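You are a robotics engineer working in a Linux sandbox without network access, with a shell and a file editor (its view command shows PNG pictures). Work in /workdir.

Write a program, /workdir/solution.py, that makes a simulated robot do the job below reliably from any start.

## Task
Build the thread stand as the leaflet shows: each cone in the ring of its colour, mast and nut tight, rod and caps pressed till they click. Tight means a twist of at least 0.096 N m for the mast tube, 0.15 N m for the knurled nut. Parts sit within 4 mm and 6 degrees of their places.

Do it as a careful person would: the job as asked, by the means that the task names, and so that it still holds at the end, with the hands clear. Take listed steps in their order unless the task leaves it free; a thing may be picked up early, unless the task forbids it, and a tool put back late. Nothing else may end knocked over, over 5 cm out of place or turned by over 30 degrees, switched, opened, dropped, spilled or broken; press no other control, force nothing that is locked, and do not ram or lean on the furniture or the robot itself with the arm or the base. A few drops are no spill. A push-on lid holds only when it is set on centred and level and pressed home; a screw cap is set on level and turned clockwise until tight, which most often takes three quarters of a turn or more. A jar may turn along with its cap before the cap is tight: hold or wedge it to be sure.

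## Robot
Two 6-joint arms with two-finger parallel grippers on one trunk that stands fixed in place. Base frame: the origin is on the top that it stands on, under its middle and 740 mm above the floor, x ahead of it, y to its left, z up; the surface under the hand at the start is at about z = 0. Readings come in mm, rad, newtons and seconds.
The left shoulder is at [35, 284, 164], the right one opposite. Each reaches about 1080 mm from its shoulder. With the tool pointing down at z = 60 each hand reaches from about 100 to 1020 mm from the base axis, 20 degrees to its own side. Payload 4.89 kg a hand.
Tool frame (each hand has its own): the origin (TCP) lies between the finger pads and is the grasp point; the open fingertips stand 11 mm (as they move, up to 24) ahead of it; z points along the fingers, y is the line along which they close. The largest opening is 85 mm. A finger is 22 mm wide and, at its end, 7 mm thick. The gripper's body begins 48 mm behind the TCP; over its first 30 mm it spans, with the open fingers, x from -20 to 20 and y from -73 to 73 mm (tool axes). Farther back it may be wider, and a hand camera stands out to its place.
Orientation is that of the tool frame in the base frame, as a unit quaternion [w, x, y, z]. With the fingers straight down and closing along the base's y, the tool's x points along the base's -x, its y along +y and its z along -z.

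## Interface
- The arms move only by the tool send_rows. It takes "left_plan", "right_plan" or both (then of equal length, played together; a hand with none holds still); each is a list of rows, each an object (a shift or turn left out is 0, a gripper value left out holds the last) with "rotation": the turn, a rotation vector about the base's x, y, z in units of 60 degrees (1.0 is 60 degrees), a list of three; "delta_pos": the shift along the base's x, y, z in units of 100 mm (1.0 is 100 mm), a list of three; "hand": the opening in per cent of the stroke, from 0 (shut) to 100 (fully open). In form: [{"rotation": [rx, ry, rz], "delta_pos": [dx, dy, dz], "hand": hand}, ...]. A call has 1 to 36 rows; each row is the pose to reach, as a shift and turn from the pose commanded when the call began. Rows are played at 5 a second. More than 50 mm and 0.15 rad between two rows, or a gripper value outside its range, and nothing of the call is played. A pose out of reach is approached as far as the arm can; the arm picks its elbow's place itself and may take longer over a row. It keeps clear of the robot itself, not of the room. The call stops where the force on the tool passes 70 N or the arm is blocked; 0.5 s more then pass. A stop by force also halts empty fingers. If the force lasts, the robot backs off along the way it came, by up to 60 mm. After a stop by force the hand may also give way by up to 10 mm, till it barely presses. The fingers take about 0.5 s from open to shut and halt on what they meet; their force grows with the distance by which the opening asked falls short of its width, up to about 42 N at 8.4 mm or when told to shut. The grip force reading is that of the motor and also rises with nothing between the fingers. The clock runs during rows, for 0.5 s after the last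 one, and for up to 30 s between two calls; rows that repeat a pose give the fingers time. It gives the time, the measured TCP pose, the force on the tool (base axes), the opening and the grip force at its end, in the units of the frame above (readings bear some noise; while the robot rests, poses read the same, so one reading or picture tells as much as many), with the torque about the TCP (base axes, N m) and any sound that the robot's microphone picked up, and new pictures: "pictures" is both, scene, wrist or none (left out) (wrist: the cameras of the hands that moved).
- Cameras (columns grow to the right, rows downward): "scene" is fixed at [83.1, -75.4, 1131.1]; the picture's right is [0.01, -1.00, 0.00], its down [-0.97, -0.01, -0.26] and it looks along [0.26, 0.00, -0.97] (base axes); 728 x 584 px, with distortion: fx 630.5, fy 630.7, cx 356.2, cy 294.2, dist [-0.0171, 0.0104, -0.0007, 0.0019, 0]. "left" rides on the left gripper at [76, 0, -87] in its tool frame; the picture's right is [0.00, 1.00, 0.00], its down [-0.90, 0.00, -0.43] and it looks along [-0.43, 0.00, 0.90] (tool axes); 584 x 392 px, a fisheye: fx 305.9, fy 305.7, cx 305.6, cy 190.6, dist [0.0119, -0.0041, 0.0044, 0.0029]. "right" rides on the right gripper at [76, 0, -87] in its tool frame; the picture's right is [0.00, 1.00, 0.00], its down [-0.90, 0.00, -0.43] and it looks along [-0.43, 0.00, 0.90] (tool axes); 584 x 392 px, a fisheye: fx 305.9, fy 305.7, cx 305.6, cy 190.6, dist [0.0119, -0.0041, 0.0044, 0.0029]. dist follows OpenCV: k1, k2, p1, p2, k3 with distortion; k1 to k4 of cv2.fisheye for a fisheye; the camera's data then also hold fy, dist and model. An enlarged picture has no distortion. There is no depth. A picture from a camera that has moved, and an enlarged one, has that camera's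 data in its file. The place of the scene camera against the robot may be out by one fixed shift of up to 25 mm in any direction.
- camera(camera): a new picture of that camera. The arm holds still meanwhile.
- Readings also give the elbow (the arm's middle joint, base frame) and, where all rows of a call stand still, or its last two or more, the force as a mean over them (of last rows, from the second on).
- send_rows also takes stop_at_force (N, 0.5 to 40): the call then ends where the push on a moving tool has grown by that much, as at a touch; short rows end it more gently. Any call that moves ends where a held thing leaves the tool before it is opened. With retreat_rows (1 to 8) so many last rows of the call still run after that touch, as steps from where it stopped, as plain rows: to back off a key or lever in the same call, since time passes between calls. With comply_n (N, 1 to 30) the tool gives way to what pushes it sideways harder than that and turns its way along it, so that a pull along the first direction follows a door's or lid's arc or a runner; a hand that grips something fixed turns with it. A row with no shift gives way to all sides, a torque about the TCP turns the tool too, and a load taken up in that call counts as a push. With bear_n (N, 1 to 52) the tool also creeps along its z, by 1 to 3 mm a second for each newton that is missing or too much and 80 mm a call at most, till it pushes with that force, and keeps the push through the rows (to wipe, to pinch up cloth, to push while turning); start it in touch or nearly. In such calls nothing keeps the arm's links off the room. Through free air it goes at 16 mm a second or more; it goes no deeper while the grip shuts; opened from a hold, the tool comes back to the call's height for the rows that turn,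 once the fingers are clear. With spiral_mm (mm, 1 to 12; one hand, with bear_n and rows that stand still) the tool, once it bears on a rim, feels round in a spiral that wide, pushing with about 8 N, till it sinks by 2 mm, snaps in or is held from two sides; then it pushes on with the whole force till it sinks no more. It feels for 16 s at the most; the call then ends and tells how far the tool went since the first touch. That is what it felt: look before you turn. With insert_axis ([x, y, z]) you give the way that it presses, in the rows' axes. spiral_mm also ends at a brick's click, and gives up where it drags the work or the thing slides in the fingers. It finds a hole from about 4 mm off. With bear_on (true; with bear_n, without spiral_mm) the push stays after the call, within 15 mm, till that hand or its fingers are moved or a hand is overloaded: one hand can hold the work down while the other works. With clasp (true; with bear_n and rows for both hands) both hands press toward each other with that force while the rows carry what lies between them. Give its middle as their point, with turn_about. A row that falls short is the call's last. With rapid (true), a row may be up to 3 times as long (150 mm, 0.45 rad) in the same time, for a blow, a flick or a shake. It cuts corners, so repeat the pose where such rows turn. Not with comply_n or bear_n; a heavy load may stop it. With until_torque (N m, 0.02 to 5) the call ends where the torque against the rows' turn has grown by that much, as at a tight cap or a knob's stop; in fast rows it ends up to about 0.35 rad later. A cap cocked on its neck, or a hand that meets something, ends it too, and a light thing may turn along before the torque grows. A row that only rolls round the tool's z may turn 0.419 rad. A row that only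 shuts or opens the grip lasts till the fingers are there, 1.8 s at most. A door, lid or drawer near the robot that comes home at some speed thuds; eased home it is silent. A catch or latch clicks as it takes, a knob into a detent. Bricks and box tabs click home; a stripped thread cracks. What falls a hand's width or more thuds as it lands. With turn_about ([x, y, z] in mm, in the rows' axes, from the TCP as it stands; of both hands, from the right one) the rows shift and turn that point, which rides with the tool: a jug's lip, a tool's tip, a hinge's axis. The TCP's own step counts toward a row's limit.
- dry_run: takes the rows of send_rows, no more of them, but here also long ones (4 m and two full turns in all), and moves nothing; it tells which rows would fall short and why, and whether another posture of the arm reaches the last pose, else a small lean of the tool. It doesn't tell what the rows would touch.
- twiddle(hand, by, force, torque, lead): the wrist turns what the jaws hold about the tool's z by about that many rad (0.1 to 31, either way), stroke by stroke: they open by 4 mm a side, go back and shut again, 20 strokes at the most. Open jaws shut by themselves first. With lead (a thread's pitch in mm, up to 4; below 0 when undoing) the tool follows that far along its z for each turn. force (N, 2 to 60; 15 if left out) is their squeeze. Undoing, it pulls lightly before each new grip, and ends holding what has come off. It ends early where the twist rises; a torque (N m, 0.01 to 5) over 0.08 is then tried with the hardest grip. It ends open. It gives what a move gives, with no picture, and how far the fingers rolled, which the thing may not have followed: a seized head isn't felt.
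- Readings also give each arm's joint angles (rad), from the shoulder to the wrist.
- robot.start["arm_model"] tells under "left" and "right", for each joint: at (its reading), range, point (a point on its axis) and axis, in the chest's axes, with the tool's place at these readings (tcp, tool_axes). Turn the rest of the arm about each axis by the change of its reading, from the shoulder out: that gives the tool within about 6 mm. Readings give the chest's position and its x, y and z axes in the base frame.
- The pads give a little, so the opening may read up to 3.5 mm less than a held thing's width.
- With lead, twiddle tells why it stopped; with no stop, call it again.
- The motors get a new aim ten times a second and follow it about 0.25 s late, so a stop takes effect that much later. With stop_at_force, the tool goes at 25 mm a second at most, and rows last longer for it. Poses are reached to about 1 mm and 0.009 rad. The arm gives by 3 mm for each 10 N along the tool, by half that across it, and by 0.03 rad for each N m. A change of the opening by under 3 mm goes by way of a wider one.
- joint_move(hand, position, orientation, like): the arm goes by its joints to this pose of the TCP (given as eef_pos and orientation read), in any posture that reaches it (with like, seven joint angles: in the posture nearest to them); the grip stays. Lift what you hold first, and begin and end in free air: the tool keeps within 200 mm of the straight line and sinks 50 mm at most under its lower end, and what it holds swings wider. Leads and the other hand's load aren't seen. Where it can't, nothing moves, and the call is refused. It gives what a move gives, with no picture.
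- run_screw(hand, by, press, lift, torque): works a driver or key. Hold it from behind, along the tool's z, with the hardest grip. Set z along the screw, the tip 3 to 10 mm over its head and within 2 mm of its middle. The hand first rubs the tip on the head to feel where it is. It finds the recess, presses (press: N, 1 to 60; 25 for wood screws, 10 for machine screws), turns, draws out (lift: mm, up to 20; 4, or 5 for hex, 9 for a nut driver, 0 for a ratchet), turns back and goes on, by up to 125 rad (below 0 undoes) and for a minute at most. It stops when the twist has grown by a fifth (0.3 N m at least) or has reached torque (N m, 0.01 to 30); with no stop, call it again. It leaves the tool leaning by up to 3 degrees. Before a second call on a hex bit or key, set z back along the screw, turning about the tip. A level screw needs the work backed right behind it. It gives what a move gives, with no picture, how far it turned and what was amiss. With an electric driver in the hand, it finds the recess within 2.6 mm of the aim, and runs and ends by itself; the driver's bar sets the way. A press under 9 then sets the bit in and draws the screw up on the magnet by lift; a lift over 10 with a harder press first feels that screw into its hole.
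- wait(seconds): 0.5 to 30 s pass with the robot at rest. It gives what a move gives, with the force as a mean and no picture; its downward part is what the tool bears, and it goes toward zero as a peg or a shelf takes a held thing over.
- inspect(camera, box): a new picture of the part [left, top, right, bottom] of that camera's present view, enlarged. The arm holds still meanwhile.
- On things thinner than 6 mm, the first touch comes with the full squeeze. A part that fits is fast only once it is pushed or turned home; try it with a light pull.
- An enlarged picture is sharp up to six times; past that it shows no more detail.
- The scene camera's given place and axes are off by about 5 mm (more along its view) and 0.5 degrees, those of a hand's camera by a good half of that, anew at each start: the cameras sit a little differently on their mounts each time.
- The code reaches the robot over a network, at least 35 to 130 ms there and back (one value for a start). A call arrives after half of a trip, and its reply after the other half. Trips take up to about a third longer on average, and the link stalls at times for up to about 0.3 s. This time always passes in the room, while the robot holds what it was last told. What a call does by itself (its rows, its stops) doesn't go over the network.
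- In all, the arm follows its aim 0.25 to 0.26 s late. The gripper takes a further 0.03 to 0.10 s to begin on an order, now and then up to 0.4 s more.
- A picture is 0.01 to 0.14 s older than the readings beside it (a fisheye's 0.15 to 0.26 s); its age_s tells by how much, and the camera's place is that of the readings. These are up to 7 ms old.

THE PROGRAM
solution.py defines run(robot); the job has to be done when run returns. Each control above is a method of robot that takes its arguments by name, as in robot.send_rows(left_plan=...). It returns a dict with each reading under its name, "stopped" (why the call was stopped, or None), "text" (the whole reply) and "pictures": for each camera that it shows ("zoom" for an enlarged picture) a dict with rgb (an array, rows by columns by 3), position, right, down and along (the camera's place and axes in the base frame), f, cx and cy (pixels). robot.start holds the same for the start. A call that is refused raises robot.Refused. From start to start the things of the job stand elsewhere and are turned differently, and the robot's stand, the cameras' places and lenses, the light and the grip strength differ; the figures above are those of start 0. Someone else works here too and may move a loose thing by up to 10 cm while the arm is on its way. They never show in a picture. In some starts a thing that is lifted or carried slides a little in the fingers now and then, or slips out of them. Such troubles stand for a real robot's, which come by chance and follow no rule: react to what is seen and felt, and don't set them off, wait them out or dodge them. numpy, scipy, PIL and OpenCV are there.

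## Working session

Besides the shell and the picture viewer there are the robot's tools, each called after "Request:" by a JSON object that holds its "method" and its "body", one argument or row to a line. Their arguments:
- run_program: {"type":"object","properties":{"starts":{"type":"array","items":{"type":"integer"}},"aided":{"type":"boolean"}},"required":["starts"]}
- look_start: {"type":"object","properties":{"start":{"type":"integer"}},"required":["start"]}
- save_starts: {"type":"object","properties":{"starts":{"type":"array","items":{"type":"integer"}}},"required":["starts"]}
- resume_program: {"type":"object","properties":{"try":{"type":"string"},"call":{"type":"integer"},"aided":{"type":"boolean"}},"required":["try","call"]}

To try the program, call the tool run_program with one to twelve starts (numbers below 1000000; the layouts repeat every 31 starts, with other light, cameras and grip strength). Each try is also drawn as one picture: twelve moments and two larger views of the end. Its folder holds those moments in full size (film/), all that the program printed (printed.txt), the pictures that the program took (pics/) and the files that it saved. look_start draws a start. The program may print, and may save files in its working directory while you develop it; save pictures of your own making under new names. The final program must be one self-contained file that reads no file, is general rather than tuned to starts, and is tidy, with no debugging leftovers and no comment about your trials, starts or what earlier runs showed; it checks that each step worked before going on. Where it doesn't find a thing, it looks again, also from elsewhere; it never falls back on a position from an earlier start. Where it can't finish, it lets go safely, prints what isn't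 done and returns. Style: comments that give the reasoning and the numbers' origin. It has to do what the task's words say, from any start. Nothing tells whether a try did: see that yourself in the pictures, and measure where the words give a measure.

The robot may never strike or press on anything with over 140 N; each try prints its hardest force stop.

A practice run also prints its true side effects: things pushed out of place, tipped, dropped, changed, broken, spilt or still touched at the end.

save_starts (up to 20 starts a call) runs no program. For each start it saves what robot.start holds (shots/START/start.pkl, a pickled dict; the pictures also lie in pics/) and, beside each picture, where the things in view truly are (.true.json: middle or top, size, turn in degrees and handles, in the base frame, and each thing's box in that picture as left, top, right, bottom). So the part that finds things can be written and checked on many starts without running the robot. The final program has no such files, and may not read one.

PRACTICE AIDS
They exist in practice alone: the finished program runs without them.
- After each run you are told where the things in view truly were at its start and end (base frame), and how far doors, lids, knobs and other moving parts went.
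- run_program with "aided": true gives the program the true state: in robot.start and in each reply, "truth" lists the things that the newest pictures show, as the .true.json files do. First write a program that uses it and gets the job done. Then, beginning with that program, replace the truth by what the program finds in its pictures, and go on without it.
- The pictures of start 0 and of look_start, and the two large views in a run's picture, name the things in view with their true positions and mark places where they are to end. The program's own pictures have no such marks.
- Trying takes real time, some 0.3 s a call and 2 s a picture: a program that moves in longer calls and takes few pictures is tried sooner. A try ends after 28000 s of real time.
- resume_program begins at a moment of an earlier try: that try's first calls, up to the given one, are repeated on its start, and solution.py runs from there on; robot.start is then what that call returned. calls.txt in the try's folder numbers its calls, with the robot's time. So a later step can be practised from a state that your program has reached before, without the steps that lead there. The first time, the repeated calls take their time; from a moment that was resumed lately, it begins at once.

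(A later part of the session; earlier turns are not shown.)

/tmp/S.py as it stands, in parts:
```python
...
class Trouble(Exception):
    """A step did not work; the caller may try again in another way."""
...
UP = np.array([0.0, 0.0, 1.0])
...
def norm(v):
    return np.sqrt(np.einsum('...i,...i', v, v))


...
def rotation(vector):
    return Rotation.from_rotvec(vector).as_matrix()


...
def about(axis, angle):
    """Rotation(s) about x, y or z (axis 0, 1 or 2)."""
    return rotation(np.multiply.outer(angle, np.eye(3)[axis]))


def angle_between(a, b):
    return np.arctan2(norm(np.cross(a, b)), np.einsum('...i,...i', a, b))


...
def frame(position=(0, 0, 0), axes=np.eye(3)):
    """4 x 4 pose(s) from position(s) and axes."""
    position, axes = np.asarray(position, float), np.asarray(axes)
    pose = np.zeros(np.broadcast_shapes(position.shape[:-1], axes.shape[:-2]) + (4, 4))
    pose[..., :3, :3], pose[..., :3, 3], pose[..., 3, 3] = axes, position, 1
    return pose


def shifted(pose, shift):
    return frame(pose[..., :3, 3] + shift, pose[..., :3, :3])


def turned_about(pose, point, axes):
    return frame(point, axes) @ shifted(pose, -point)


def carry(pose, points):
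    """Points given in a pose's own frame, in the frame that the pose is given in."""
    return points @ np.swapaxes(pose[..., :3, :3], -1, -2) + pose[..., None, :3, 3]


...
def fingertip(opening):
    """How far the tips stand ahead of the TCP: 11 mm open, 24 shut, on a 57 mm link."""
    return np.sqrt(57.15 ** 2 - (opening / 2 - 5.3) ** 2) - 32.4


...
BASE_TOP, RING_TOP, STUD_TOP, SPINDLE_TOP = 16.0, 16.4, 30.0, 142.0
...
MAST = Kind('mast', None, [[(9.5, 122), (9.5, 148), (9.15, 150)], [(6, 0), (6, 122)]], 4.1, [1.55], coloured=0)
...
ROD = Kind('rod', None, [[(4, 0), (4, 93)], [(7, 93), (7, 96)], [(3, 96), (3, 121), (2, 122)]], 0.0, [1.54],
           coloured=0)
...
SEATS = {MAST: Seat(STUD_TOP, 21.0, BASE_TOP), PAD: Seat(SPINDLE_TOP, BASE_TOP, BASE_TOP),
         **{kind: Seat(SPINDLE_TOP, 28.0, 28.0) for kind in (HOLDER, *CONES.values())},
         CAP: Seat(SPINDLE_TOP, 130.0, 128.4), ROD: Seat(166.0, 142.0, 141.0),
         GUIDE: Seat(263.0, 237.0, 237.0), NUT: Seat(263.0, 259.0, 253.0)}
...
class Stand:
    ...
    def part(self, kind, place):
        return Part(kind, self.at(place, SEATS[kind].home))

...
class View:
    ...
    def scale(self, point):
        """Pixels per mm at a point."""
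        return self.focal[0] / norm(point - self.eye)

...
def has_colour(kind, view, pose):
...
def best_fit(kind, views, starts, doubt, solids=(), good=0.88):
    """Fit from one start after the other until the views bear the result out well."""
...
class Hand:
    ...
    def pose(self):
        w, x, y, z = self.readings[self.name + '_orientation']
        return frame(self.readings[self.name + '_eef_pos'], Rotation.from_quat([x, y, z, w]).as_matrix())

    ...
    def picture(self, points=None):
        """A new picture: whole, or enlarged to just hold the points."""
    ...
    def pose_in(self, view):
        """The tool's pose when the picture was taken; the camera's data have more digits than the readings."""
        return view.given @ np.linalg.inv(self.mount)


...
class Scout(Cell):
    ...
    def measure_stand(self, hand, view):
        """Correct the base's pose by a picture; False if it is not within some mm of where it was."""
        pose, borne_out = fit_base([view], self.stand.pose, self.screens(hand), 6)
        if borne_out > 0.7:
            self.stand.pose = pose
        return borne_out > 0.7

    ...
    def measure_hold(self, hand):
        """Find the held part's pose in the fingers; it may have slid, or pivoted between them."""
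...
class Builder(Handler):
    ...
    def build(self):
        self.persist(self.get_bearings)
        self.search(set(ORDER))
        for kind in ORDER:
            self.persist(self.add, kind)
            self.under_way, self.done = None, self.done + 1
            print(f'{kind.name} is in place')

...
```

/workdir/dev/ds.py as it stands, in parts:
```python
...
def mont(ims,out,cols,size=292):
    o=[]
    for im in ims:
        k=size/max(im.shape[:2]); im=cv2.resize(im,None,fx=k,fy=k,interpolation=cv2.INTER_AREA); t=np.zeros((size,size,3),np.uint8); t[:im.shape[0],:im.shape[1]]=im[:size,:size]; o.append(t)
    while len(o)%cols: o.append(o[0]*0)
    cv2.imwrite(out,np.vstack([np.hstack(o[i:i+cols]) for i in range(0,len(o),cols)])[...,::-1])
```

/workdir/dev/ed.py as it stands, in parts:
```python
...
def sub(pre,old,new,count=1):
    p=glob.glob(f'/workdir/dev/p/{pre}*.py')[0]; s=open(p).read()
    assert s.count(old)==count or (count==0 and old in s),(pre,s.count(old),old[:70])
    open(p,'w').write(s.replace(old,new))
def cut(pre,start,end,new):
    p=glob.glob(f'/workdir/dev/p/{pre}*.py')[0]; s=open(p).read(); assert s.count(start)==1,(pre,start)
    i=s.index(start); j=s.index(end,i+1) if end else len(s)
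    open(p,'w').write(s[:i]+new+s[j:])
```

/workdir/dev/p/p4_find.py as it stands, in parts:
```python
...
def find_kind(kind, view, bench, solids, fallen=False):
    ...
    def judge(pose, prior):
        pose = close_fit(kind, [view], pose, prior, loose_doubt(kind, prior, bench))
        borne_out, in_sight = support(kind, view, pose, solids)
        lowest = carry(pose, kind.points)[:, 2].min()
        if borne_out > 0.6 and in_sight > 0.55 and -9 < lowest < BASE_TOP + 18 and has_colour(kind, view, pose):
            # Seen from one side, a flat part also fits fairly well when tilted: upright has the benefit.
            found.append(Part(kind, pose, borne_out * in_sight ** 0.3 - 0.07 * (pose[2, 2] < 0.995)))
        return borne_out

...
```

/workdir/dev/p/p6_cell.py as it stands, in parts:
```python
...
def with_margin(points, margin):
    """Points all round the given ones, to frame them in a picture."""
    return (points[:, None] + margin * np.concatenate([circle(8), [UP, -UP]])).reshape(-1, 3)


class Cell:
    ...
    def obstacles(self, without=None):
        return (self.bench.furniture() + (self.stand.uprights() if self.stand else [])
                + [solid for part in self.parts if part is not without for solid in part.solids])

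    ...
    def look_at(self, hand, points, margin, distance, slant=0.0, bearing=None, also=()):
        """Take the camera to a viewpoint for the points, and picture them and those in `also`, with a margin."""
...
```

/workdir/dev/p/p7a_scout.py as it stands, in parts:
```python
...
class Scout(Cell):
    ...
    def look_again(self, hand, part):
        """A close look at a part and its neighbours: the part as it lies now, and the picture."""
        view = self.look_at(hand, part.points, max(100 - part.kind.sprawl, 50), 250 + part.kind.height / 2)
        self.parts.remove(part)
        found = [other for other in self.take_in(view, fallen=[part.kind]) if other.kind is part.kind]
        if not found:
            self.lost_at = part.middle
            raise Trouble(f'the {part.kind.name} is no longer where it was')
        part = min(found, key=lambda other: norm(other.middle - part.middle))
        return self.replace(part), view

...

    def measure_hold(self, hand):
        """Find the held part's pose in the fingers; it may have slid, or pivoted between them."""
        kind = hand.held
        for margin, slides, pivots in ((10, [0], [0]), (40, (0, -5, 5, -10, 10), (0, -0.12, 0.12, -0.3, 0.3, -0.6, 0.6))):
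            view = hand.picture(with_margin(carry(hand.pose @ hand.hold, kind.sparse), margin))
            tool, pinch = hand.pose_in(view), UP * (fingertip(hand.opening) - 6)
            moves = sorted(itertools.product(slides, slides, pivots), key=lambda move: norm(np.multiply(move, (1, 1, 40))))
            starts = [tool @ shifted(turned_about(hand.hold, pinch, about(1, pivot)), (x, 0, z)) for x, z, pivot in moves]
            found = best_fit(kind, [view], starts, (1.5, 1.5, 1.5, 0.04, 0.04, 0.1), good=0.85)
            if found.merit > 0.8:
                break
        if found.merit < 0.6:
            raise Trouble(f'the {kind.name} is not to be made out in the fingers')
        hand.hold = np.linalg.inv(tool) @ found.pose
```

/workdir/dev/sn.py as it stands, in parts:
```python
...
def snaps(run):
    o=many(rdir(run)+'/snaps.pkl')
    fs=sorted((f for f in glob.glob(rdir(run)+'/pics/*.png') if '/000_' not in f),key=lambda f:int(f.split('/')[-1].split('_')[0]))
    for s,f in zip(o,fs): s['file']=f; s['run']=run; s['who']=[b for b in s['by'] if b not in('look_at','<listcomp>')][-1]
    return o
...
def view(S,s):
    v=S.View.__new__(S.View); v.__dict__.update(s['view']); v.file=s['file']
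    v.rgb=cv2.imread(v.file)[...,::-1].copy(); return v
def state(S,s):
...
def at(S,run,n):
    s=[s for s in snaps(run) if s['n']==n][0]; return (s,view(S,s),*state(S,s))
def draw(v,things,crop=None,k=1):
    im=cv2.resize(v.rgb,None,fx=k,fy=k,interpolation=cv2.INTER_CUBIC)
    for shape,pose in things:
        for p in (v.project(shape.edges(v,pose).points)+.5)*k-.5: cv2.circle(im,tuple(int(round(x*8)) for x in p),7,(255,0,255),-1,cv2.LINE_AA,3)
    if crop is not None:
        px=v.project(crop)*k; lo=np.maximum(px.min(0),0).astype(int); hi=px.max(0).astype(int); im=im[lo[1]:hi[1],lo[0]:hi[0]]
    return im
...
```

```bash
cd /workdir && cat dev/p/p1_arm*; cat dev/plan_test.py; cat dev/ed.py; cat dev/ds.py
```

```text
# ------------------------------------------------------------ arms and clearance

# Link lengths as robot.start["arm_model"] gives them. The right arm is the
# left one mirrored in y; "side" is +1 for the left and -1 for the right.
SHOULDER = np.array([60.0, 420.0, 164.0])
UPPER_ARM, FOREARM, WRIST_ASIDE, WRIST_OUT, WRIST_TO_TCP = 425.0, 392.0, 134.0, 100.0, 242.0
# The joints' ranges less a margin. The elbow is kept bent and the fifth joint
# within 70 degrees of its middle, away from the singular postures.
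JOINT_LOW = np.array([-2.85, -1.5, 0.35, -0.4, 0.35, -2.95])
JOINT_HIGH = np.array([2.85, 1.8, 2.75, 3.5, 2.8, 2.95])
PALM = 48.0  # the gripper's body begins this far behind the TCP
WIDEST = 85.0


def joints_for(side, poses):
    """Joint angles (elbow up) for tool poses, and which poses are within reach."""
    mirror = np.array([1.0, side, 1.0])
    axes = poses[:, :3, :3] * np.outer(mirror, mirror)
    wrist = poses[:, :3, 3] * mirror - WRIST_TO_TCP * axes[:, :, 2] - SHOULDER
    out = np.sqrt(np.maximum(norm(wrist[:, :2]) ** 2 - WRIST_ASIDE ** 2, 0))
    heading = wrap(np.arctan2(wrist[:, 1], wrist[:, 0]) + np.arctan2(WRIST_ASIDE, out))
    rest = about(2, -heading) @ axes @ FINGERS_DOWN
    pitch = np.arctan2(rest[:, 0, 2], rest[:, 2, 2])
    reach, height = out - WRIST_OUT * np.cos(pitch), wrist[:, 2] + WRIST_OUT * np.sin(pitch)
    bend = (reach ** 2 + height ** 2 - UPPER_ARM ** 2 - FOREARM ** 2) / (2 * UPPER_ARM * FOREARM)
    elbow = np.arccos(np.clip(bend, -1, 1))
    lift = np.arctan2(reach, height) - np.arctan2(FOREARM * np.sin(elbow),
                                                  UPPER_ARM + FOREARM * np.cos(elbow))
    joints = np.stack([-heading, lift, elbow, lift + elbow - pitch,
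                       np.arccos(np.clip(rest[:, 1, 2], -1, 1)),
                       np.arctan2(rest[:, 1, 0], rest[:, 1, 1])], -1)
    return joints, (out > 80) & ((joints > JOINT_LOW) & (joints < JOINT_HIGH)).all(1)


def arm_links(side, joints):
    """Tool poses for joint angles, and the links as {name: (end, end, radius)}."""
    heading, lift, elbow, wrist1, wrist2, wrist3 = joints.T
    mirror = np.array([1.0, side, 1.0])
    plane, pitch = about(2, -heading), about(1, lift + elbow - wrist1)
    axes = pitch @ about(0, wrist2 - np.pi / 2) @ about(2, wrist3) @ FINGERS_DOWN
    knee = UPPER_ARM * about(1, lift)[:, :, 2]
    cuff = knee + FOREARM * about(1, lift + elbow)[:, :, 2]
    wrist, along = cuff + WRIST_OUT * pitch[:, :, 0], axes[:, :, 2]

    def at(point, aside):
        return (np.einsum('nij,nj->ni', plane, point - [0, aside, 0]) + SHOULDER) * mirror

    # Housings and their radii were measured in pictures of the arms.
    links = {'shoulder': (at(0 * knee, 0), at(0 * knee, 155), 61),
             'upper arm': (at(0 * knee, 138), at(knee, 138), 52),
             'elbow': (at(knee, 150), at(knee, 20), 60),
             'forearm': (at(knee, 7), at(cuff, 7), 40),
             'wrist 1': (at(cuff, -13), at(cuff, WRIST_ASIDE), 41),
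             'wrist 2': (at(cuff - 20 * pitch[:, :, 0], WRIST_ASIDE), at(wrist, WRIST_ASIDE), 41),
             'wrist 3': (at(wrist - 20 * along, WRIST_ASIDE), at(wrist + 100 * along, WRIST_ASIDE), 41)}
    poses = frame(at(wrist + WRIST_TO_TCP * along, WRIST_ASIDE), plane @ axes * np.outer(mirror, mirror))
    return poses, links


def link_balls(links, names=None):
    """Centres (poses x balls x 3) and radii of balls that fill the named links."""
    centres, radii = [], []
    for name in names or links:
        a, b, radius = links[name]
        steps = np.linspace(0, 1, int(norm(b[0] - a[0]) / radius * 1.3) + 2)
        centres.append(a[:, None] + steps[:, None] * (b - a)[:, None])
        radii += [radius] * len(steps)
    return np.concatenate(centres, 1), np.array(radii, float)


def fingertip(opening):
    """How far the tips stand ahead of the TCP: 11 mm open, 24 shut, on a 57 mm link."""
    return np.sqrt(57.15 ** 2 - (opening / 2 - 5.3) ** 2) - 32.4


def hand_balls(opening, load=None):
    """Rows of x, y, z, radius (tool frame): balls that fill the gripper, its camera and its load."""
    half, tip = opening / 2, fingertip(opening)
    finger = [(x, half + 3.5, tip - back, 3.5)
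              for x in (-7.5, -2.5, 2.5, 7.5) for back in (3.5, 9, 14.5, 20, 27, 34)]
    finger += [(x, half + y, tip, 0) for x in (-11, 11) for y in (0, 7)]
    finger += [(x, half + y, tip - back, radius) for x in (-4, 4)
               for y, back, radius in ((7, 22, 7), (8, 31, 8), (10, 41, 10))]
    knuckle, hinge = np.array([half + 23, tip - 53]), np.array([52 + half / 6, -64 - half / 1.9])
    inner, root = np.array([half + 8, tip - 46]), np.array([13, -70])
    for part in np.linspace(0, 1, 4):
        finger += [(x, *(knuckle + part * (hinge - knuckle)), 11) for x in (-9, 9)]
        finger += [(x, *(inner + part * (root - inner)), 9) for x in (-12, 12)]
    finger = np.array(finger, float)
    body = [(x, y, -PALM - 12, 12) for x in (-9, 0, 9) for y in (-12, 0, 12)]
    body += [(0, -22, -88, 27), (0, 22, -88, 27), (0, 0, -102, 39), (0, 0, -122, 39)]
    camera = [(81, 0, -98, 23), (62, 0, -110, 11), (47, 0, -118, 11)]
    return np.concatenate([finger, finger * [1, -1, 1, 1], body, camera] + [load] * (load is not None))


class Solid:
    """An obstacle: a box or cylinder, or a capsule if rounded."""

    def __init__(self, pose, half, cylinder=False, rounding=0.0):
        self.pose, self.half = pose, np.array(half, float)
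        self.cylinder, self.rounding = cylinder, rounding

    @classmethod
    def box(cls, low, high):
        low, high = np.array(low, float), np.array(high, float)
        return cls(frame((low + high) / 2), (high - low) / 2)

    @classmethod
    def rod(cls, a, b, radius, rounded=False):
        a, b = np.array(a, float), np.array(b, float)
        rounding = radius if rounded else 0.0
        return cls(frame((a + b) / 2, swing(UP, unit(b - a))), (radius - rounding, norm(b - a) / 2),
                   True, rounding)

    def distance(self, points):
        local = np.abs((points - self.pose[:3, 3]) @ self.pose[:3, :3])
        if self.cylinder:
            local = np.stack([norm(local[..., :2]), local[..., 2]], -1)
        over = local - self.half
        return norm(np.maximum(over, 0)) + np.minimum(over.max(-1), 0) - self.rounding

    def cuts(self, points, eye):
        """Which of the lines from the points to the eye pass through the solid."""
        starts, ways = (points - self.pose[:3, 3]) @ self.pose[:3, :3], (eye - points) @ self.pose[:3, :3] + 1e-9
        half = self.half + self.rounding
        if self.cylinder:
            speed = norm(ways[:, :2])
            nearest = -(starts * ways)[:, :2].sum(1) / speed ** 2
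            chord = np.sqrt(np.maximum(half[0] ** 2 - norm((starts + nearest[:, None] * ways)[:, :2]) ** 2, 0))
            middles, widths = np.c_[nearest, -starts[:, 2] / ways[:, 2]], np.c_[chord / speed, half[1] / abs(ways[:, 2])]
        else:
            middles, widths = -starts / ways, half / abs(ways)
        return np.maximum((middles - widths).max(1), 0) < np.minimum((middles + widths).min(1), 1)


def gap(centres, radii, solids, enough=40.0):
    """For each set of balls, the least distance to the solids (at most `enough`)."""
    least = np.full(len(centres), enough)
    middles = centres.mean(1)
    spans = (norm(centres - middles[:, None]) + radii).max(1)
    for solid in solids:
        near = np.flatnonzero(solid.distance(middles) - spans < least)
        if len(near):
            least[near] = np.minimum(least[near], (solid.distance(centres[near]) - radii).min(1))
    return least


def link_gap(centres, radii, link):
    a, b, radius = link
    way, offset = (b - a)[:, None], centres - a[:, None]
    part = np.clip((offset * way).sum(-1) / (way * way).sum(-1), 0, 1)
    return (norm(offset - part[..., None] * way) - radii).min(1) - radius


def lowest(poses, opening, load=None):
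    """Height of the lowest point of the hand and its load (balls in the tool frame)."""
    balls = hand_balls(opening, load)
    return (poses[:, 2, :3] @ balls[:, :3].T - balls[:, 3]).min(1) + poses[:, 2, 3]


def pedestal(side):
    x, y = SHOULDER[0], side * SHOULDER[1]
    return [Solid.rod((x, y, 0), (x, y, 182), 62, rounded=True)]


def clearance(side, poses, opening, solids, load=None, floor=-np.inf):
    """Free space round arm, hand and load (balls in the tool frame); -inf out of reach.

    The links are modelled more roughly than the hand, so 10 mm are held back for them,
    and 18 mm between two of them, as the robot's own guard does.
    `floor` is a level that counts as solid for the hand and its load.
    """
    joints, reachable = joints_for(side, poses)
    result = np.full(len(poses), -np.inf)
    if not reachable.any():
        return result
    links = arm_links(side, joints[reachable])[1]
    balls = hand_balls(opening, load)
    hand = carry(poses[reachable], balls[:, :3]), balls[:, 3]
    wrist = link_balls(links, ('wrist 1', 'wrist 2', 'wrist 3'))
    gaps = [gap(*hand, solids), gap(*link_balls(links), solids, 50.0) - 10,
            (hand[0][..., 2] - hand[1]).min(1) - floor,
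            gap(*hand, pedestal(side), 50.0) - 6, gap(*wrist, pedestal(side), 50.0) - 10]
    gaps += [link_gap(*hand, links[name]) - 18 for name in ('shoulder', 'upper arm', 'forearm')]
    gaps += [link_gap(*wrist, links[name]) - 18 for name in ('shoulder', 'upper arm')]
    result[reachable] = np.min(gaps, 0)
    return result


def arm_balls(side, pose, opening):
    """Rows of x, y, z, radius for a whole arm, to tell what it hides from a camera."""
    centres, radii = link_balls(arm_links(side, joints_for(side, pose[None])[0])[1])
    hand = hand_balls(opening)
    column = [(SHOULDER[0], side * SHOULDER[1], z, radius) for z, radius in ((10, 74), (60, 64), (110, 62))]
    return np.concatenate([np.c_[centres[0], radii], np.c_[carry(pose, hand[:, :3]), hand[:, 3]], column])


def behind(balls, eye, points):
    """Which points are hidden from the eye by one of the balls."""
    offsets = balls[:, :3] - eye
    ahead = norm(offsets) > balls[:, 3] + 5  # leaves out the camera's own housing
    offsets, radii = offsets[ahead], balls[ahead, 3]
    depths = unit(points - eye) @ offsets.T
    crossed = norm(offsets) ** 2 - depths ** 2 < (radii + 0.8) ** 2
    return (crossed & (depths > 0) & (depths < norm(points - eye)[..., None])).any(-1)


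# whole flow on the kinematic stand-in, perception replaced by the truth
import sys,time,json,traceback,io,contextlib; sys.path.insert(0,'/workdir/dev')
from ds import *
from fake import Fake
S=build()
def world(st,T,rng):
    b=T[0]; yc=min((-170,-120,-70,-20,30,80,130,180),key=lambda y:abs(y-YC[st])); bench=S.Bench((317 if st in (7,28,29) else 367,yc))
    stand=S.Stand(S.frame(b['centre'][:2]+[0],S.about(2,np.radians(b['yaw'])))); stand.colours=S.COLOURS
    parts=[S.Part(k,k.resting(bench.block(k.name))) for k in (S.MAST,S.ROD)]; cones=list(S.CONES.values())
    for t in T[1:]:
        k=cones.pop() if t['name']=='thread cone' else {'felt pad':S.PAD,'cone holder':S.HOLDER,'spool cap':S.CAP,'thread guide':S.GUIDE}.get(t['name'])
        if k is None: continue
        c=np.array(t['centre'],float); tilt=np.radians(t['tilt']); hd=np.radians(t['yaw'])
        if 0<tilt<1: d=-(bench.level(c+25*S.circle(16))@S.circle(16)); hd=np.arctan2(d[1],d[0])
        A=S.about(2,hd)@S.about(1,1.65 if tilt>1 else tilt); parts.append(S.Part(k,S.frame(c-A@k.middle,A)))
    for k in dict.fromkeys(S.ORDER):
        while sum(p.kind is k for p in parts)<S.ORDER.count(k):
            side=1 if k in (S.PAD,S.NUT,*S.CONES.values()) else -1
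            c=np.array([rng.uniform(80,650),yc+side*rng.uniform(0,540),0]); c[2]=bench.level(c); p=S.Part(k,k.resting(c))
            if bench.holds(c,40) and min(s.distance(p.points).min() for s in bench.furniture()+S.pedestal(1)+S.pedestal(-1)+[stand.plate()]+[s for q in parts for s in q.solids])>18 and (k.height<50 or S.norm(abs(c[:2])-(60,420))>250): parts.append(p)
    return bench,stand,parts
YC=[-72,-171,136,130,-169,80,30,-20,29,-70,-176,131,31,30,130,130,131,129,30,-71,-172,-171,-170,32,-71,-73,-70,-175,184,28,30]
class B(S.Builder):
    def find_stand(s,hand):
        s.look_at(hand,s.W[1].pose[:3,3]+110*S.circle(16)+20*S.UP,130,500); s.stand=s.W[1]
    def take_in(s,view,kinds=None,fallen=()):
        shown=[p for p in s.W[2] if (kinds is None or p.kind in kinds) and S.support(p.kind,view,p.pose,s.bench.furniture())[1]>.7]
        s.parts=S.distinct(shown+s.parts); return shown
    def pin_down(s,part,views):
        assert S.support(part.kind,views[1],part.pose)[1]>.6,'second view'
        return part
    def measure_hold(s,hand): pass
    def measure_stand(s,hand,view):
        v=S.support(S.BASE,view,s.stand.pose,s.screens(hand))[1]
        if v<.1: print('base hidden',round(v,2),S.ORDER[s.done].name)
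        return True
    def measure_pin(s,hand,place): return s.stand.at(place,S.SEATS[hand.held].pin)[:3,3]
    def close_on(s,hand,part,pose,width):
        hand.robot.block=width; super().close_on(hand,part,pose,width); s.W[2].remove(part)
        lean=np.degrees(np.arccos(min(1,-hand.hold[2,2])))
        if lean>35: print(part.kind.name,hand.name[0],part.middle.round()[:2],round(lean))
    def set_down(s,hand): super().set_down(hand); s.W[2].append(s.parts[-1]); print('-> aside',s.parts[-1].middle.round())
    def lower(s,hand):
        try: super().lower(hand)
        except S.Trouble: hand.shift(6*S.UP)
    def press(s,hand): s.let_go(hand); return True
    def screw(s,hand): return hand.hold[2,2]<-.99
    def inspect_seat(s,hand,kind,place):
        s.measure_stand(hand,s.look_at(hand,s.stand.part(kind,place).points,15,240,.4)); return s.stand.part(kind,place)
class F(Fake):
    block=0
    def send_rows(s,**k):
        super().send_rows(**k)
        for h in ('left','right'):
            if s.st[h+'_grip_width']==0: s.st[h+'_grip_width']=s.block
        return dict(s.st,stopped=None,text='')
if __name__=='__main__':
  for st in [int(a) for a in sys.argv[1:]]:
    r=F(S,st); b=B(r); b.W=world(st,r.start['truth'],np.random.default_rng(st)); t0=time.time()
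    S.find_bench=lambda v:b.W[0]; S.fit_base=lambda v,p,*a,**k:(p,1); S.ring_colours=lambda *a:S.COLOURS
    o=io.StringIO()
    with contextlib.redirect_stdout(o):
        try: b.build(); b.withdraw()
        except S.Trouble as e: print('FAILED',e)
    print(st,'done',b.done,'sim',round(r.t),'cpu',round(time.time()-t0),'; '.join(l for l in o.getvalue().splitlines() if 'in place' not in l)[:900],flush=True)
# sub(file_prefix, old, new): exact, unique replacement in dev/p
import glob
def sub(pre,old,new,count=1):
    p=glob.glob(f'/workdir/dev/p/{pre}*.py')[0]; s=open(p).read()
    assert s.count(old)==count or (count==0 and old in s),(pre,s.count(old),old[:70])
    open(p,'w').write(s.replace(old,new))
def cut(pre,start,end,new):
    p=glob.glob(f'/workdir/dev/p/{pre}*.py')[0]; s=open(p).read(); assert s.count(start)==1,(pre,start)
    i=s.index(start); j=s.index(end,i+1) if end else len(s)
    open(p,'w').write(s[:i]+new+s[j:])
# loader for the survey data set
import sys,glob,pickle,numpy as np,cv2,os
sys.path[:0]=['/workdir','/workdir/dev']
np.set_printoptions(precision=2,suppress=True,linewidth=170)
import types
def build(upto='p[0-8]'):
    S=types.ModuleType('S'); src=''.join(open(f).read() for f in sorted(glob.glob(f'/workdir/dev/p/{upto}*.py')))
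    open('/tmp/S.py','w').write(src); exec(compile(src,'/tmp/S.py','exec'),S.__dict__); return S
STARTS=[31,4,7,8,10,11,13,15,18,24,27]
def load(S,st,cal=True):
    d=f'/workdir/runs/015_start{st}'; data,truth,b=pickle.load(open(d+'/data.pkl','rb'))
    fs=[f for f in sorted(glob.glob(d+'/pics/*.png')) if '/000_' not in f]; out=[]
    C=pickle.load(open(d+'/cal.pkl','rb')) if cal and os.path.exists(d+'/cal.pkl') else None
    for f,(h,tag,vd,tr) in zip(fs,data):
        v=S.View.__new__(S.View); v.__dict__.update(vd); v.rgb=cv2.imread(f)[...,::-1].copy(); v.hand=h; v.truth=tr; v.file=f
        v.tag,v.t=(tag,None) if isinstance(tag,str) else tag
        if C: v.correct(C[h])
        out.append(v)
    return out,truth,b
def mont(ims,out,cols,size=292):
    o=[]
    for im in ims:
        k=size/max(im.shape[:2]); im=cv2.resize(im,None,fx=k,fy=k,interpolation=cv2.INTER_AREA); t=np.zeros((size,size,3),np.uint8); t[:im.shape[0],:im.shape[1]]=im[:size,:size]; o.append(t)
    while len(o)%cols: o.append(o[0]*0)
    cv2.imwrite(out,np.vstack([np.hstack(o[i:i+cols]) for i in range(0,len(o),cols)])[...,::-1])
```

```bash
cd /workdir && grep -n -E "measure_hold|mast|rod" runs/019_start32/out.txt | head -30 | cut -c1-200; echo; grep -n -E " rod|nut|guide" runs/019_start44/out.txt | tail -40 | cut -c1-220
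```

```text
13:[39 82s] take_in holder[223, -160, 19] t0 m0.90; holder[403, -283, 22] t0 m0.90; guide[448, -387, 13] t0 m0.88; cap[215, -231, 9] t1 m0.86; rod[467, -494, 69] t1 m0.79; cap[134, -533, 14] t5 m0.75;
14:[41 88s] take_in cap[545, -639, 9] t1 m0.95; holder[404, -684, 19] t0 m0.92; cap[608, -490, 9] t1 m0.91; mast[467, -563, 83] t0 m0.77; rod[468, -492, 69] t1 m0.76 
24:[60 149s] plan_grasp mast right c5 lean0 open38 direct=True 
25:[62 156s] take_in mast[468, -564, 83] t0 m0.97; cap[546, -639, 9] t1 m0.92; holder[404, -685, 19] t0 m0.92; cap[608, -490, 9] t1 m0.82 
26:[62 156s] plan_grasp mast right c1 lean0 open38 direct=True 
27:[64 160s] pin_down mast[467, -563, 84] t1 m0.89 d[-0.9, 1.1, 0.9] 
28:[64 160s] plan_grasp mast right c0 lean1 open38 direct=True 
30:[67 165s] close_on mast w17.0 off[0.8, -0.1, -0.1] F[0.1, 0.3, 1.0] 
31:[70 171s] measure_hold m0.80 foot[1.1, 0.6, 147.2] d[0.4, 1.0, -2.3] axis[-0.2, 0.4] 
38:[84 185s] peck mast False foot-top[-1.6, -0.8, 7.3] 
39:[87 189s] measure_hold m0.81 foot[0.8, 0.9, 146.6] d[-0.3, 0.3, -0.7] axis[0.1, 0.3] 
52:[119 220s] peck mast False foot-top[-1.8, -1.9, 8.2] 
53:[122 223s] measure_hold m0.86 foot[0.2, 1.1, 145.7] d[-0.6, 0.2, -0.9] axis[0.6, 0.2] 
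57:[126 228s] peck mast True foot-top[-1.8, -0.1, -4.5] 
61:setback: the mast sticks 4 mm short of its seat
64:[134 237s] inspect_seat mast[404, -147, 101] t2 m0.94 m0.94 d[1.5, -1.4, 9.8] yaw5.7 
66:[137 243s] close_on mast w17.3 off[0.2, 0.6, 0.2] F[-0.2, 0.7, -0.2] 
70:setback: the mast sticks 5 mm short of its seat
71:setback: the mast slipped out of the fingers
74:setback: the mast is not on its pin
75:[146 256s] take_in holder[404, -283, 19] t0 m0.91; holder[223, -160, 19] t0 m0.91; cap[215, -231, 9] t0 m0.90; guide[447, -388, 14] t0 m0.89; red cone[391, 2, 60] t0 m0.86; mast[356, -77, 11] t87 m
85:[155 277s] measure_hold m0.84 foot[0.2, 1.6, 82.9] d[-0.3, 2.2, 0.3] axis[-0.2, -0.0] 
88:[161 291s] take_in holder[404, -283, 19] t0 m0.93; holder[223, -160, 19] t0 m0.92; guide[448, -388, 13] t0 m0.90; cap[216, -231, 9] t0 m0.90; mast[356, -75, 9] t87 m0.69 (cpu 5)
98:[171 319s] measure_hold m0.83 foot[1.9, 0.4, 84.3] d[0.7, 1.2, 0.9] axis[0.0, 0.1] 
109:[184 347s] measure_hold m0.86 foot[0.4, 0.7, 83.8] d[-0.0, 1.3, 0.4] axis[-0.1, -0.2] 
120:[197 377s] measure_hold m0.84 foot[0.3, 0.8, 82.2] d[-0.0, -0.3, -0.5] axis[0.2, -0.3] 
124:setback: no hand can get at the mast
125:[203 391s] take_in holder[224, -161, 19] t0 m0.92; teal cone[575, 98, 50] t1 m0.89; red cone[395, 191, 58] t0 m0.88; purple cone[277, 101, 60] t0 m0.85; yellow cone[344, 340, 50] t1 m0.84; nut[268
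128:setback: no hand can get at the mast
129:[205 402s] take_in holder[224, -160, 19] t0 m0.90; red cone[395, 191, 58] t0 m0.90; nut[267, 191, 15] t8 m0.87; purple cone[276, 101, 58] t1 m0.84; yellow cone[344, 341, 49] t1 m0.82; teal cone[57

270:[379 744s] take_in yellow cone[429, 331, 58] t0 m0.93; nut[506, 434, 22] t2 m0.92 
384:[513 962s] plan_grasp rod right c4 lean1 open26 direct=True 
385:[515 966s] take_in guide[448, -187, 15] t0 m0.79; rod[444, -404, 8] t85 m0.60 
386:[515 966s] plan_grasp rod right c82 lean14 open26 direct=True 
387:[517 971s] pin_down rod[443, -404, 9] t89 m0.71 d[-0.4, 0.2, 0.7] 
389:setback: the right hand cannot get at the rod
391:setback: no hand can get at the rod
392:[519 976s] take_in guide[448, -188, 14] t0 m0.88; rod[466, -293, 69] t2 m0.71 
394:[519 976s] plan_grasp rod right c6 lean2 open26 direct=True 
395:[521 980s] take_in guide[447, -187, 15] t1 m0.77; rod[512, -369, 9] t86 m0.59 
396:[521 980s] plan_grasp rod right c67 lean11 open26 direct=True 
397:setback: the rod has moved between two pictures
398:[523 986s] plan_grasp rod right c62 lean11 open26 direct=True 
399:[525 989s] take_in rod[467, -293, 69] t2 m0.83 
400:[525 989s] plan_grasp rod right c3 lean2 open26 direct=True 
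401:[527 992s] pin_down rod[468, -294, 69] t0 m0.89 d[0.6, -0.9, -0.1] 
402:[527 992s] plan_grasp rod right c2 lean0 open26 direct=True 
404:[530 998s] close_on rod w5.5 off[-0.0, 0.9, -0.6] F[0.0, -0.7, 0.1] 
409:[538 1007s] peck rod True foot-top[0.8, 0.1, -11.7] 
414:[544 1014s] inspect_seat rod[402, 46, 202] t1 m0.87 m0.87 d[-0.4, 0.5, 0.1] yaw0.3 
416:[544 1014s] plan_grasp guide right c3 lean1 open46 direct=True 
417:[546 1017s] take_in guide[447, -187, 14] t0 m0.75 
418:[546 1017s] plan_grasp guide right c1 lean0 open46 direct=True 
419:[548 1020s] pin_down guide[447, -187, 17] t1 m0.77 d[-0.1, 0.2, 2.9] 
420:[548 1020s] plan_grasp guide right c1 lean1 open46 direct=True 
422:[551 1030s] close_on guide w25.9 off[-0.4, 0.3, 1.0] F[-1.1, 0.1, 1.1] 
427:[559 1039s] peck guide True foot-top[0.4, -1.1, -12.4] 
430:[564 1045s] inspect_seat guide[403, 45, 245] t0 m0.78 m0.78 d[0.7, -0.2, 0.1] yaw0.8 
431:guide is in place
432:[564 1045s] plan_grasp nut left c3 lean2 open46 direct=True 
433:[567 1052s] take_in nut[507, 435, 23] t4 m0.91 
434:[567 1052s] plan_grasp nut left c1 lean4 open46 direct=True 
435:[569 1054s] pin_down nut[506, 434, 18] t6 m0.81 d[-0.7, -0.3, -5.0] 
436:[569 1054s] plan_grasp nut left c3 lean6 open46 direct=True 
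438:[572 1062s] close_on nut w26.0 off[-0.2, -0.9, -0.9] F[0.3, -0.6, -1.2] 
443:[580 1072s] peck nut True foot-top[-0.0, -0.5, -2.1] 
452:[589 1237s] inspect_seat nut[401, 46, 264] t1 m0.93 m0.93 d[-0.5, 1.3, 4.4] yaw-1.1 
454:[592 1243s] close_on nut w26.4 off[-0.1, 0.0, 0.2] F[0.1, 0.5, 1.3] 
460:[598 1260s] inspect_seat nut[401, 46, 263] t2 m0.90 m0.90 d[0.1, 0.7, 3.3] yaw1.3 
461:setback: the nut is not home
```

```bash
cd /workdir && export OMP_NUM_THREADS=1 OPENBLAS_NUM_THREADS=1 && cat > /tmp/h1.py <<'E'
import sys; sys.path.insert(0,'/workdir/dev')
from sn import *
S=build(); ims=[]
for run in ('019_32','019_33','019_34','019_37','019_42','019_44'):
    for s in snaps(run):
        if s['who']=='measure_hold' and s['hands'][s['hand']]['held'] in ('mast','rod'):
            v=view(S,s); b,h=state(S,s); tool=h.pose_in(v); kind=h.held; pinch=S.UP*(S.fingertip(h.opening)-6)
            o=[]
            for piv in ((0,0),(0,.03),(0,-.03),(.03,0),(-.03,0)):
                st=tool@S.turned_about(h.hold,pinch,S.rotation([*piv,0]))
                f=S.best_fit(kind,[v],[st],(1.5,1.5,1.5,.04,.04,.1)); hh=np.linalg.inv(tool)@f.pose
                o.append(f'{f.merit:.2f}{hh[:3,3].round(1)}')
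                if piv==(0,0): ims.append(draw(v,[(kind,f.pose)]))
            print(run,s['n'],kind.name,h.hold[:3,3].round(1),*o)
mont(ims[:8],'/tmp/m.png',4,420)
E
python3 /tmp/h1.py
```

```text
019_32 70 mast [  0.6  -0.4 149.5] 0.81[  0.4   0.4 149.2] 0.80[  0.8   0.5 148.8] 0.86[ -3.1   0.5 150.3] 0.33[  1.1  -5.5 149. ] 0.89[ -2.6   0.6 148.8]
019_32 87 mast [  1.1   0.6 147.2] 0.79[  0.6   0.8 148.2] 0.79[  1.1   0.8 147.8] 0.88[ -1.8   0.8 148.1] 0.79[  0.6   0.8 148.4] 0.86[ -1.7   0.8 147.8]
019_32 122 mast [  0.8   0.9 146.6] 0.90[ -0.3   1.1 147.6] 0.70[  5.4   0.9 146.9] 0.90[ -0.4   1.  148. ] 0.83[  0.7   1.  147.8] 0.90[ -0.2   1.1 147.6]
019_33 100 mast [  1.1   0.6 149.5] 0.86[ -1.1   0.9 151.4] 0.71[  4.4   0.7 150.9] 0.84[ -1.2   0.9 151.8] 0.86[ -1.1   0.9 151.2] 0.58[  2.1   2.7 150.4]
019_34 92 mast [ -1.1   0.  149.8] 0.88[ -3.3  -0.3 151.3] 0.90[ -2.9  -0.2 150.6] 0.88[ -3.4  -0.2 151.8] 0.87[ -3.3  -0.2 151.5] 0.90[ -2.9  -0.2 150.7]
019_37 56 mast [ -0.1   0.3 150.3] 0.95[ -2.6   0.1 152. ] 0.96[ -2.    0.2 150.3] 0.93[ -2.7   0.1 152.4] 0.96[ -2.3   0.1 150.9] 0.95[ -2.6   0.2 152. ]
019_42 106 mast [  1.    1.1 149.5] 0.89[ -1.3   0.6 150.5] 0.88[ -1.3   0.6 150.3] 0.88[ -1.6   0.7 151.3] 0.90[ -1.4   0.6 150.6] 0.91[ -1.1   0.6 149.7]
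019_44 54 mast [  0.7  -0.4 149.2] 0.89[ -3.    0.9 150. ] 0.80[  0.    1.  148.9] 0.89[ -3.2   0.9 150.6] 0.38[ -0.9  -2.5 148.9] 0.90[ -2.9   0.9 150. ]
019_44 533 rod [  1.2   0.3 123.1] 0.89[  1.5   0.8 123.7] 0.87[  1.8   0.7 122.5] 0.89[  1.3   0.8 124. ] 0.33[  0.6  -2.9 123.2] 0.87[  1.5   0.8 123.4]
```

View /tmp/m.png

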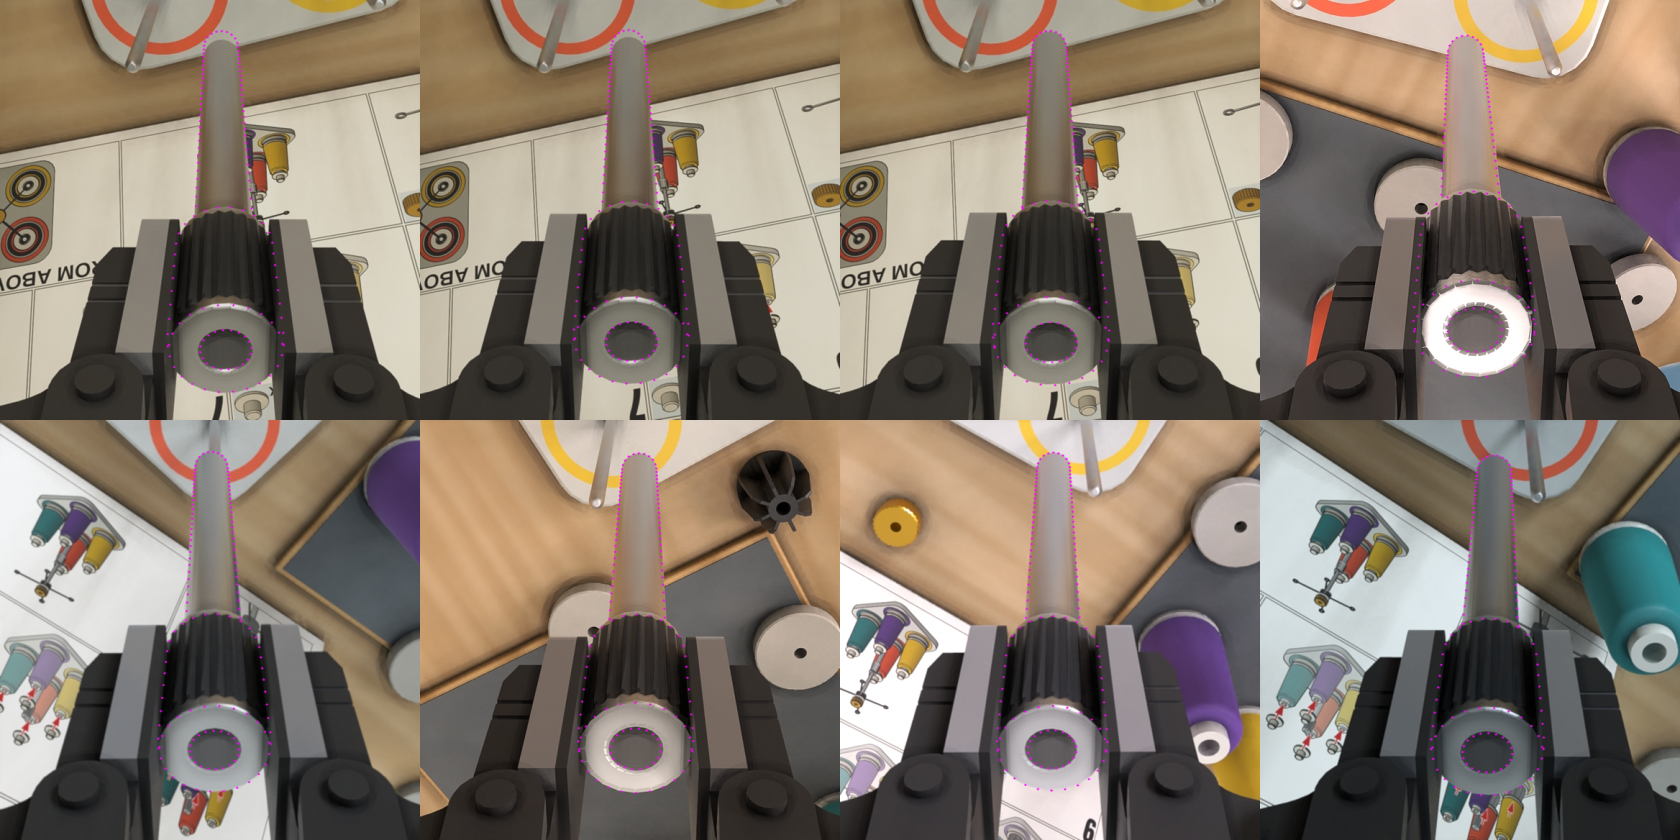

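```bash
cd /workdir && export OMP_NUM_THREADS=1 OPENBLAS_NUM_THREADS=1 && cat > /tmp/e1.py <<'E'
import sys; sys.path.insert(0,'/workdir/dev')
from ed import *
cut('p7a','    def measure_hold(self, hand):',None,'''    def measure_hold(self, hand):
        """Find the held part's pose in the fingers; it may have slid, or pivoted between them."""
        kind = hand.held
        for margin, slides, pivots in ((10, [0], (0, -0.03, 0.03)),
                                       (40, (0, -5, 5, -10, 10), (0, -0.1, 0.1, -0.25, 0.25, -0.6, 0.6))):
            view = hand.picture(with_margin(carry(hand.pose @ hand.hold, kind.sparse), margin))
            tool, pinch = hand.pose_in(view), UP * (fingertip(hand.opening) - 6)
            moves = np.array(list(itertools.product(slides, slides, pivots)))
            starts = [tool @ shifted(turned_about(hand.hold, pinch, about(1, pivot)), (x, 0, z))
                      for x, z, pivot in moves[np.argsort(norm(moves * [1, 1, 40]))]]
            found = best_fit(kind, [view], starts, (1.5, 1.5, 1.5, 0.04, 0.04, 0.1))
            if found.merit > 0.8:
                break
        if found.merit < 0.6:
            raise Trouble(f'the {kind.name} is not to be made out in the fingers')
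        hand.hold = np.linalg.inv(tool) @ found.pose


''')
sub('p7a','''        view = self.look_at(hand, part.points, max(100 - part.kind.sprawl, 50), 250 + part.kind.height / 2)
''','''        slant = 0.4 * part.pose[2, 2] if part.kind in (MAST, ROD) else 0.0  # seen end on, they are mere dots
        view = self.look_at(hand, part.points, max(100 - part.kind.sprawl, 50), 250 + part.kind.height / 2, slant)
''')
sub('p4','''        lowest = carry(pose, kind.points)[:, 2].min()
        if borne_out > 0.6 and in_sight > 0.55 and -9 < lowest < BASE_TOP + 18 and has_colour(kind, view, pose):
''','''        bottom = carry(pose, kind.points)[:, 2].min()
        enough = 0.8 if kind in (MAST, ROD) and pose[2, 2] < 0.9 else 0.6  # a tray's rim looks much like a lying rod
        if borne_out > enough and in_sight > 0.55 and -9 < bottom < BASE_TOP + 18 and has_colour(kind, view, pose):
''')
E
python3 /tmp/e1.py && cat > /tmp/h2.py <<'E'
import sys; sys.path.insert(0,'/workdir/dev')
from sn import *
S=build(); ims=[]
for run in ('019_34','019_44','019_42','019_37'):
    for s in snaps(run):
        if s['who']=='inspect_seat':
            v=view(S,s); b,h=state(S,s); kind,place=b.stand.on_pins[-1]
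            if kind.name in('pad','holder'): continue
            p0=b.stand.pose; ok=b.measure_stand(h,v); seat=S.SEATS[kind]
            spins = sorted(np.arange(-5, 6) * 0.14, key=abs) if kind is S.GUIDE else [0.0]
            starts = [b.stand.at(place, height) @ S.frame(axes=S.about(2, spin)) for height in np.arange(seat.home, seat.pin, 6)[:12] for spin in spins]
            f=S.best_fit(kind,[v],starts,(0.5, 0.5, 3, 0.02, 0.02, 0.1),b.obstacles(),good=.75)
            print(run,s['n'],kind.name,ok,f'{f.merit:.2f}',(f.pose[:3,3]-b.stand.at(place,seat.home)[:3,3]).round(1),'slant',round(S.angle_between(v.eye-f.middle,S.UP),2),'scale',round(v.scale(f.middle),1))
            if kind.name in('nut','guide','rod'): ims.append(draw(v,[(kind,f.pose)],S.with_margin(f.points[f.points[:,2]>225],25),3))
mont(ims[:8],'/tmp/m.png',3,500)
E
python3 /tmp/h2.py
```

```text
019_34 103 mast True 0.88 [-0.2 -0.1 -0.1] slant 0.4 scale 2.7
019_34 112 mast True 0.88 [-0.  -0.2 -0. ] slant 0.4 scale 2.9
019_34 114 mast True 0.83 [-0.1 -0.   0.1] slant 0.39 scale 2.7
019_34 123 mast True 0.90 [-0.  -0.2 -0. ] slant 0.39 scale 2.9
019_34 125 mast True 0.84 [-0.1 -0.1 -0.1] slant 0.4 scale 3.1
019_34 134 mast True 0.91 [0.1 0.1 0. ] slant 0.4 scale 2.7
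019_34 335 red cone True 0.64 [-0.4 -0.3 -1. ] slant 0.41 scale 2.5
019_34 354 teal cone True 0.70 [-0.2 -0.1 -1. ] slant 0.41 scale 2.4
019_34 373 yellow cone True 0.63 [-0.3 -0.1 -1. ] slant 0.41 scale 3.1
019_34 392 purple cone True 0.71 [-0.4 -0.2 -0. ] slant 0.41 scale 2.6
019_34 414 cap True 0.88 [0.  0.  0.3] slant 0.42 scale 3.3
019_34 436 cap True 0.85 [0.1 0.1 0.2] slant 0.41 scale 3.1
019_34 459 cap True 0.88 [0.  0.  0.9] slant 0.4 scale 2.9
019_34 481 cap True 0.86 [0.  0.  0.8] slant 0.4 scale 3.1
019_44 72 mast True 0.95 [0.8 0.4 6.3] slant 0.42 scale 2.8
019_44 83 mast True 0.92 [-0.  -0.  -0.2] slant 0.41 scale 2.8
019_44 358 red cone True 0.64 [ 0.6  0.  -2.3] slant 0.4 scale 3.1
019_44 377 teal cone True 0.76 [ 0.   0.1 -1.6] slant 0.42 scale 2.7
019_44 396 yellow cone True 0.80 [ 0.7 -0.1 -0.4] slant 0.41 scale 3.2
019_44 415 purple cone True 0.78 [ 0.3 -0.3  0.4] slant 0.41 scale 2.8
019_44 437 cap True 0.89 [-0.1 -0.1  0.7] slant 0.41 scale 3.8
019_44 460 cap True 0.93 [0. 0. 0.] slant 0.42 scale 3.0
019_44 487 cap True 0.91 [0.1 0.  0.4] slant 0.42 scale 3.1
019_44 513 cap True 0.90 [-0.1  0.1  0.5] slant 0.42 scale 3.1
019_44 544 rod True 0.90 [0.3 0.5 0.5] slant 0.41 scale 3.5
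019_44 564 guide True 0.79 [ 0.7 -0.3  0.1] slant 0.4 scale 3.2
019_44 589 nut True 0.96 [0.3 0.1 1. ] slant 0.41 scale 4.0
019_44 598 nut True 0.94 [ 0.3 -0.2  1.1] slant 0.41 scale 4.1
019_42 121 mast True 0.89 [-0.  -0.1 -0.1] slant 0.4 scale 2.8
019_42 345 red cone True 0.78 [ 0.1  0.2 -1. ] slant 0.4 scale 2.5
019_42 364 teal cone True 0.80 [-0.1  0.8  0.2] slant 0.39 scale 2.8
019_42 383 yellow cone True 0.77 [ 0.6  0.  -0.1] slant 0.39 scale 3.3
019_42 402 purple cone True 0.72 [-0.  -0.1  0.2] slant 0.39 scale 3.2
019_42 424 cap True 0.90 [-0.  -0.1  0.9] slant 0.39 scale 3.4
019_42 446 cap True 0.89 [-0.1 -0.1  1. ] slant 0.4 scale 3.3
019_42 469 cap True 0.77 [-0.1  0.1  0.4] slant 0.41 scale 3.0
019_37 71 mast True 0.94 [-0.  -0.1 -0. ] slant 0.4 scale 2.8
```

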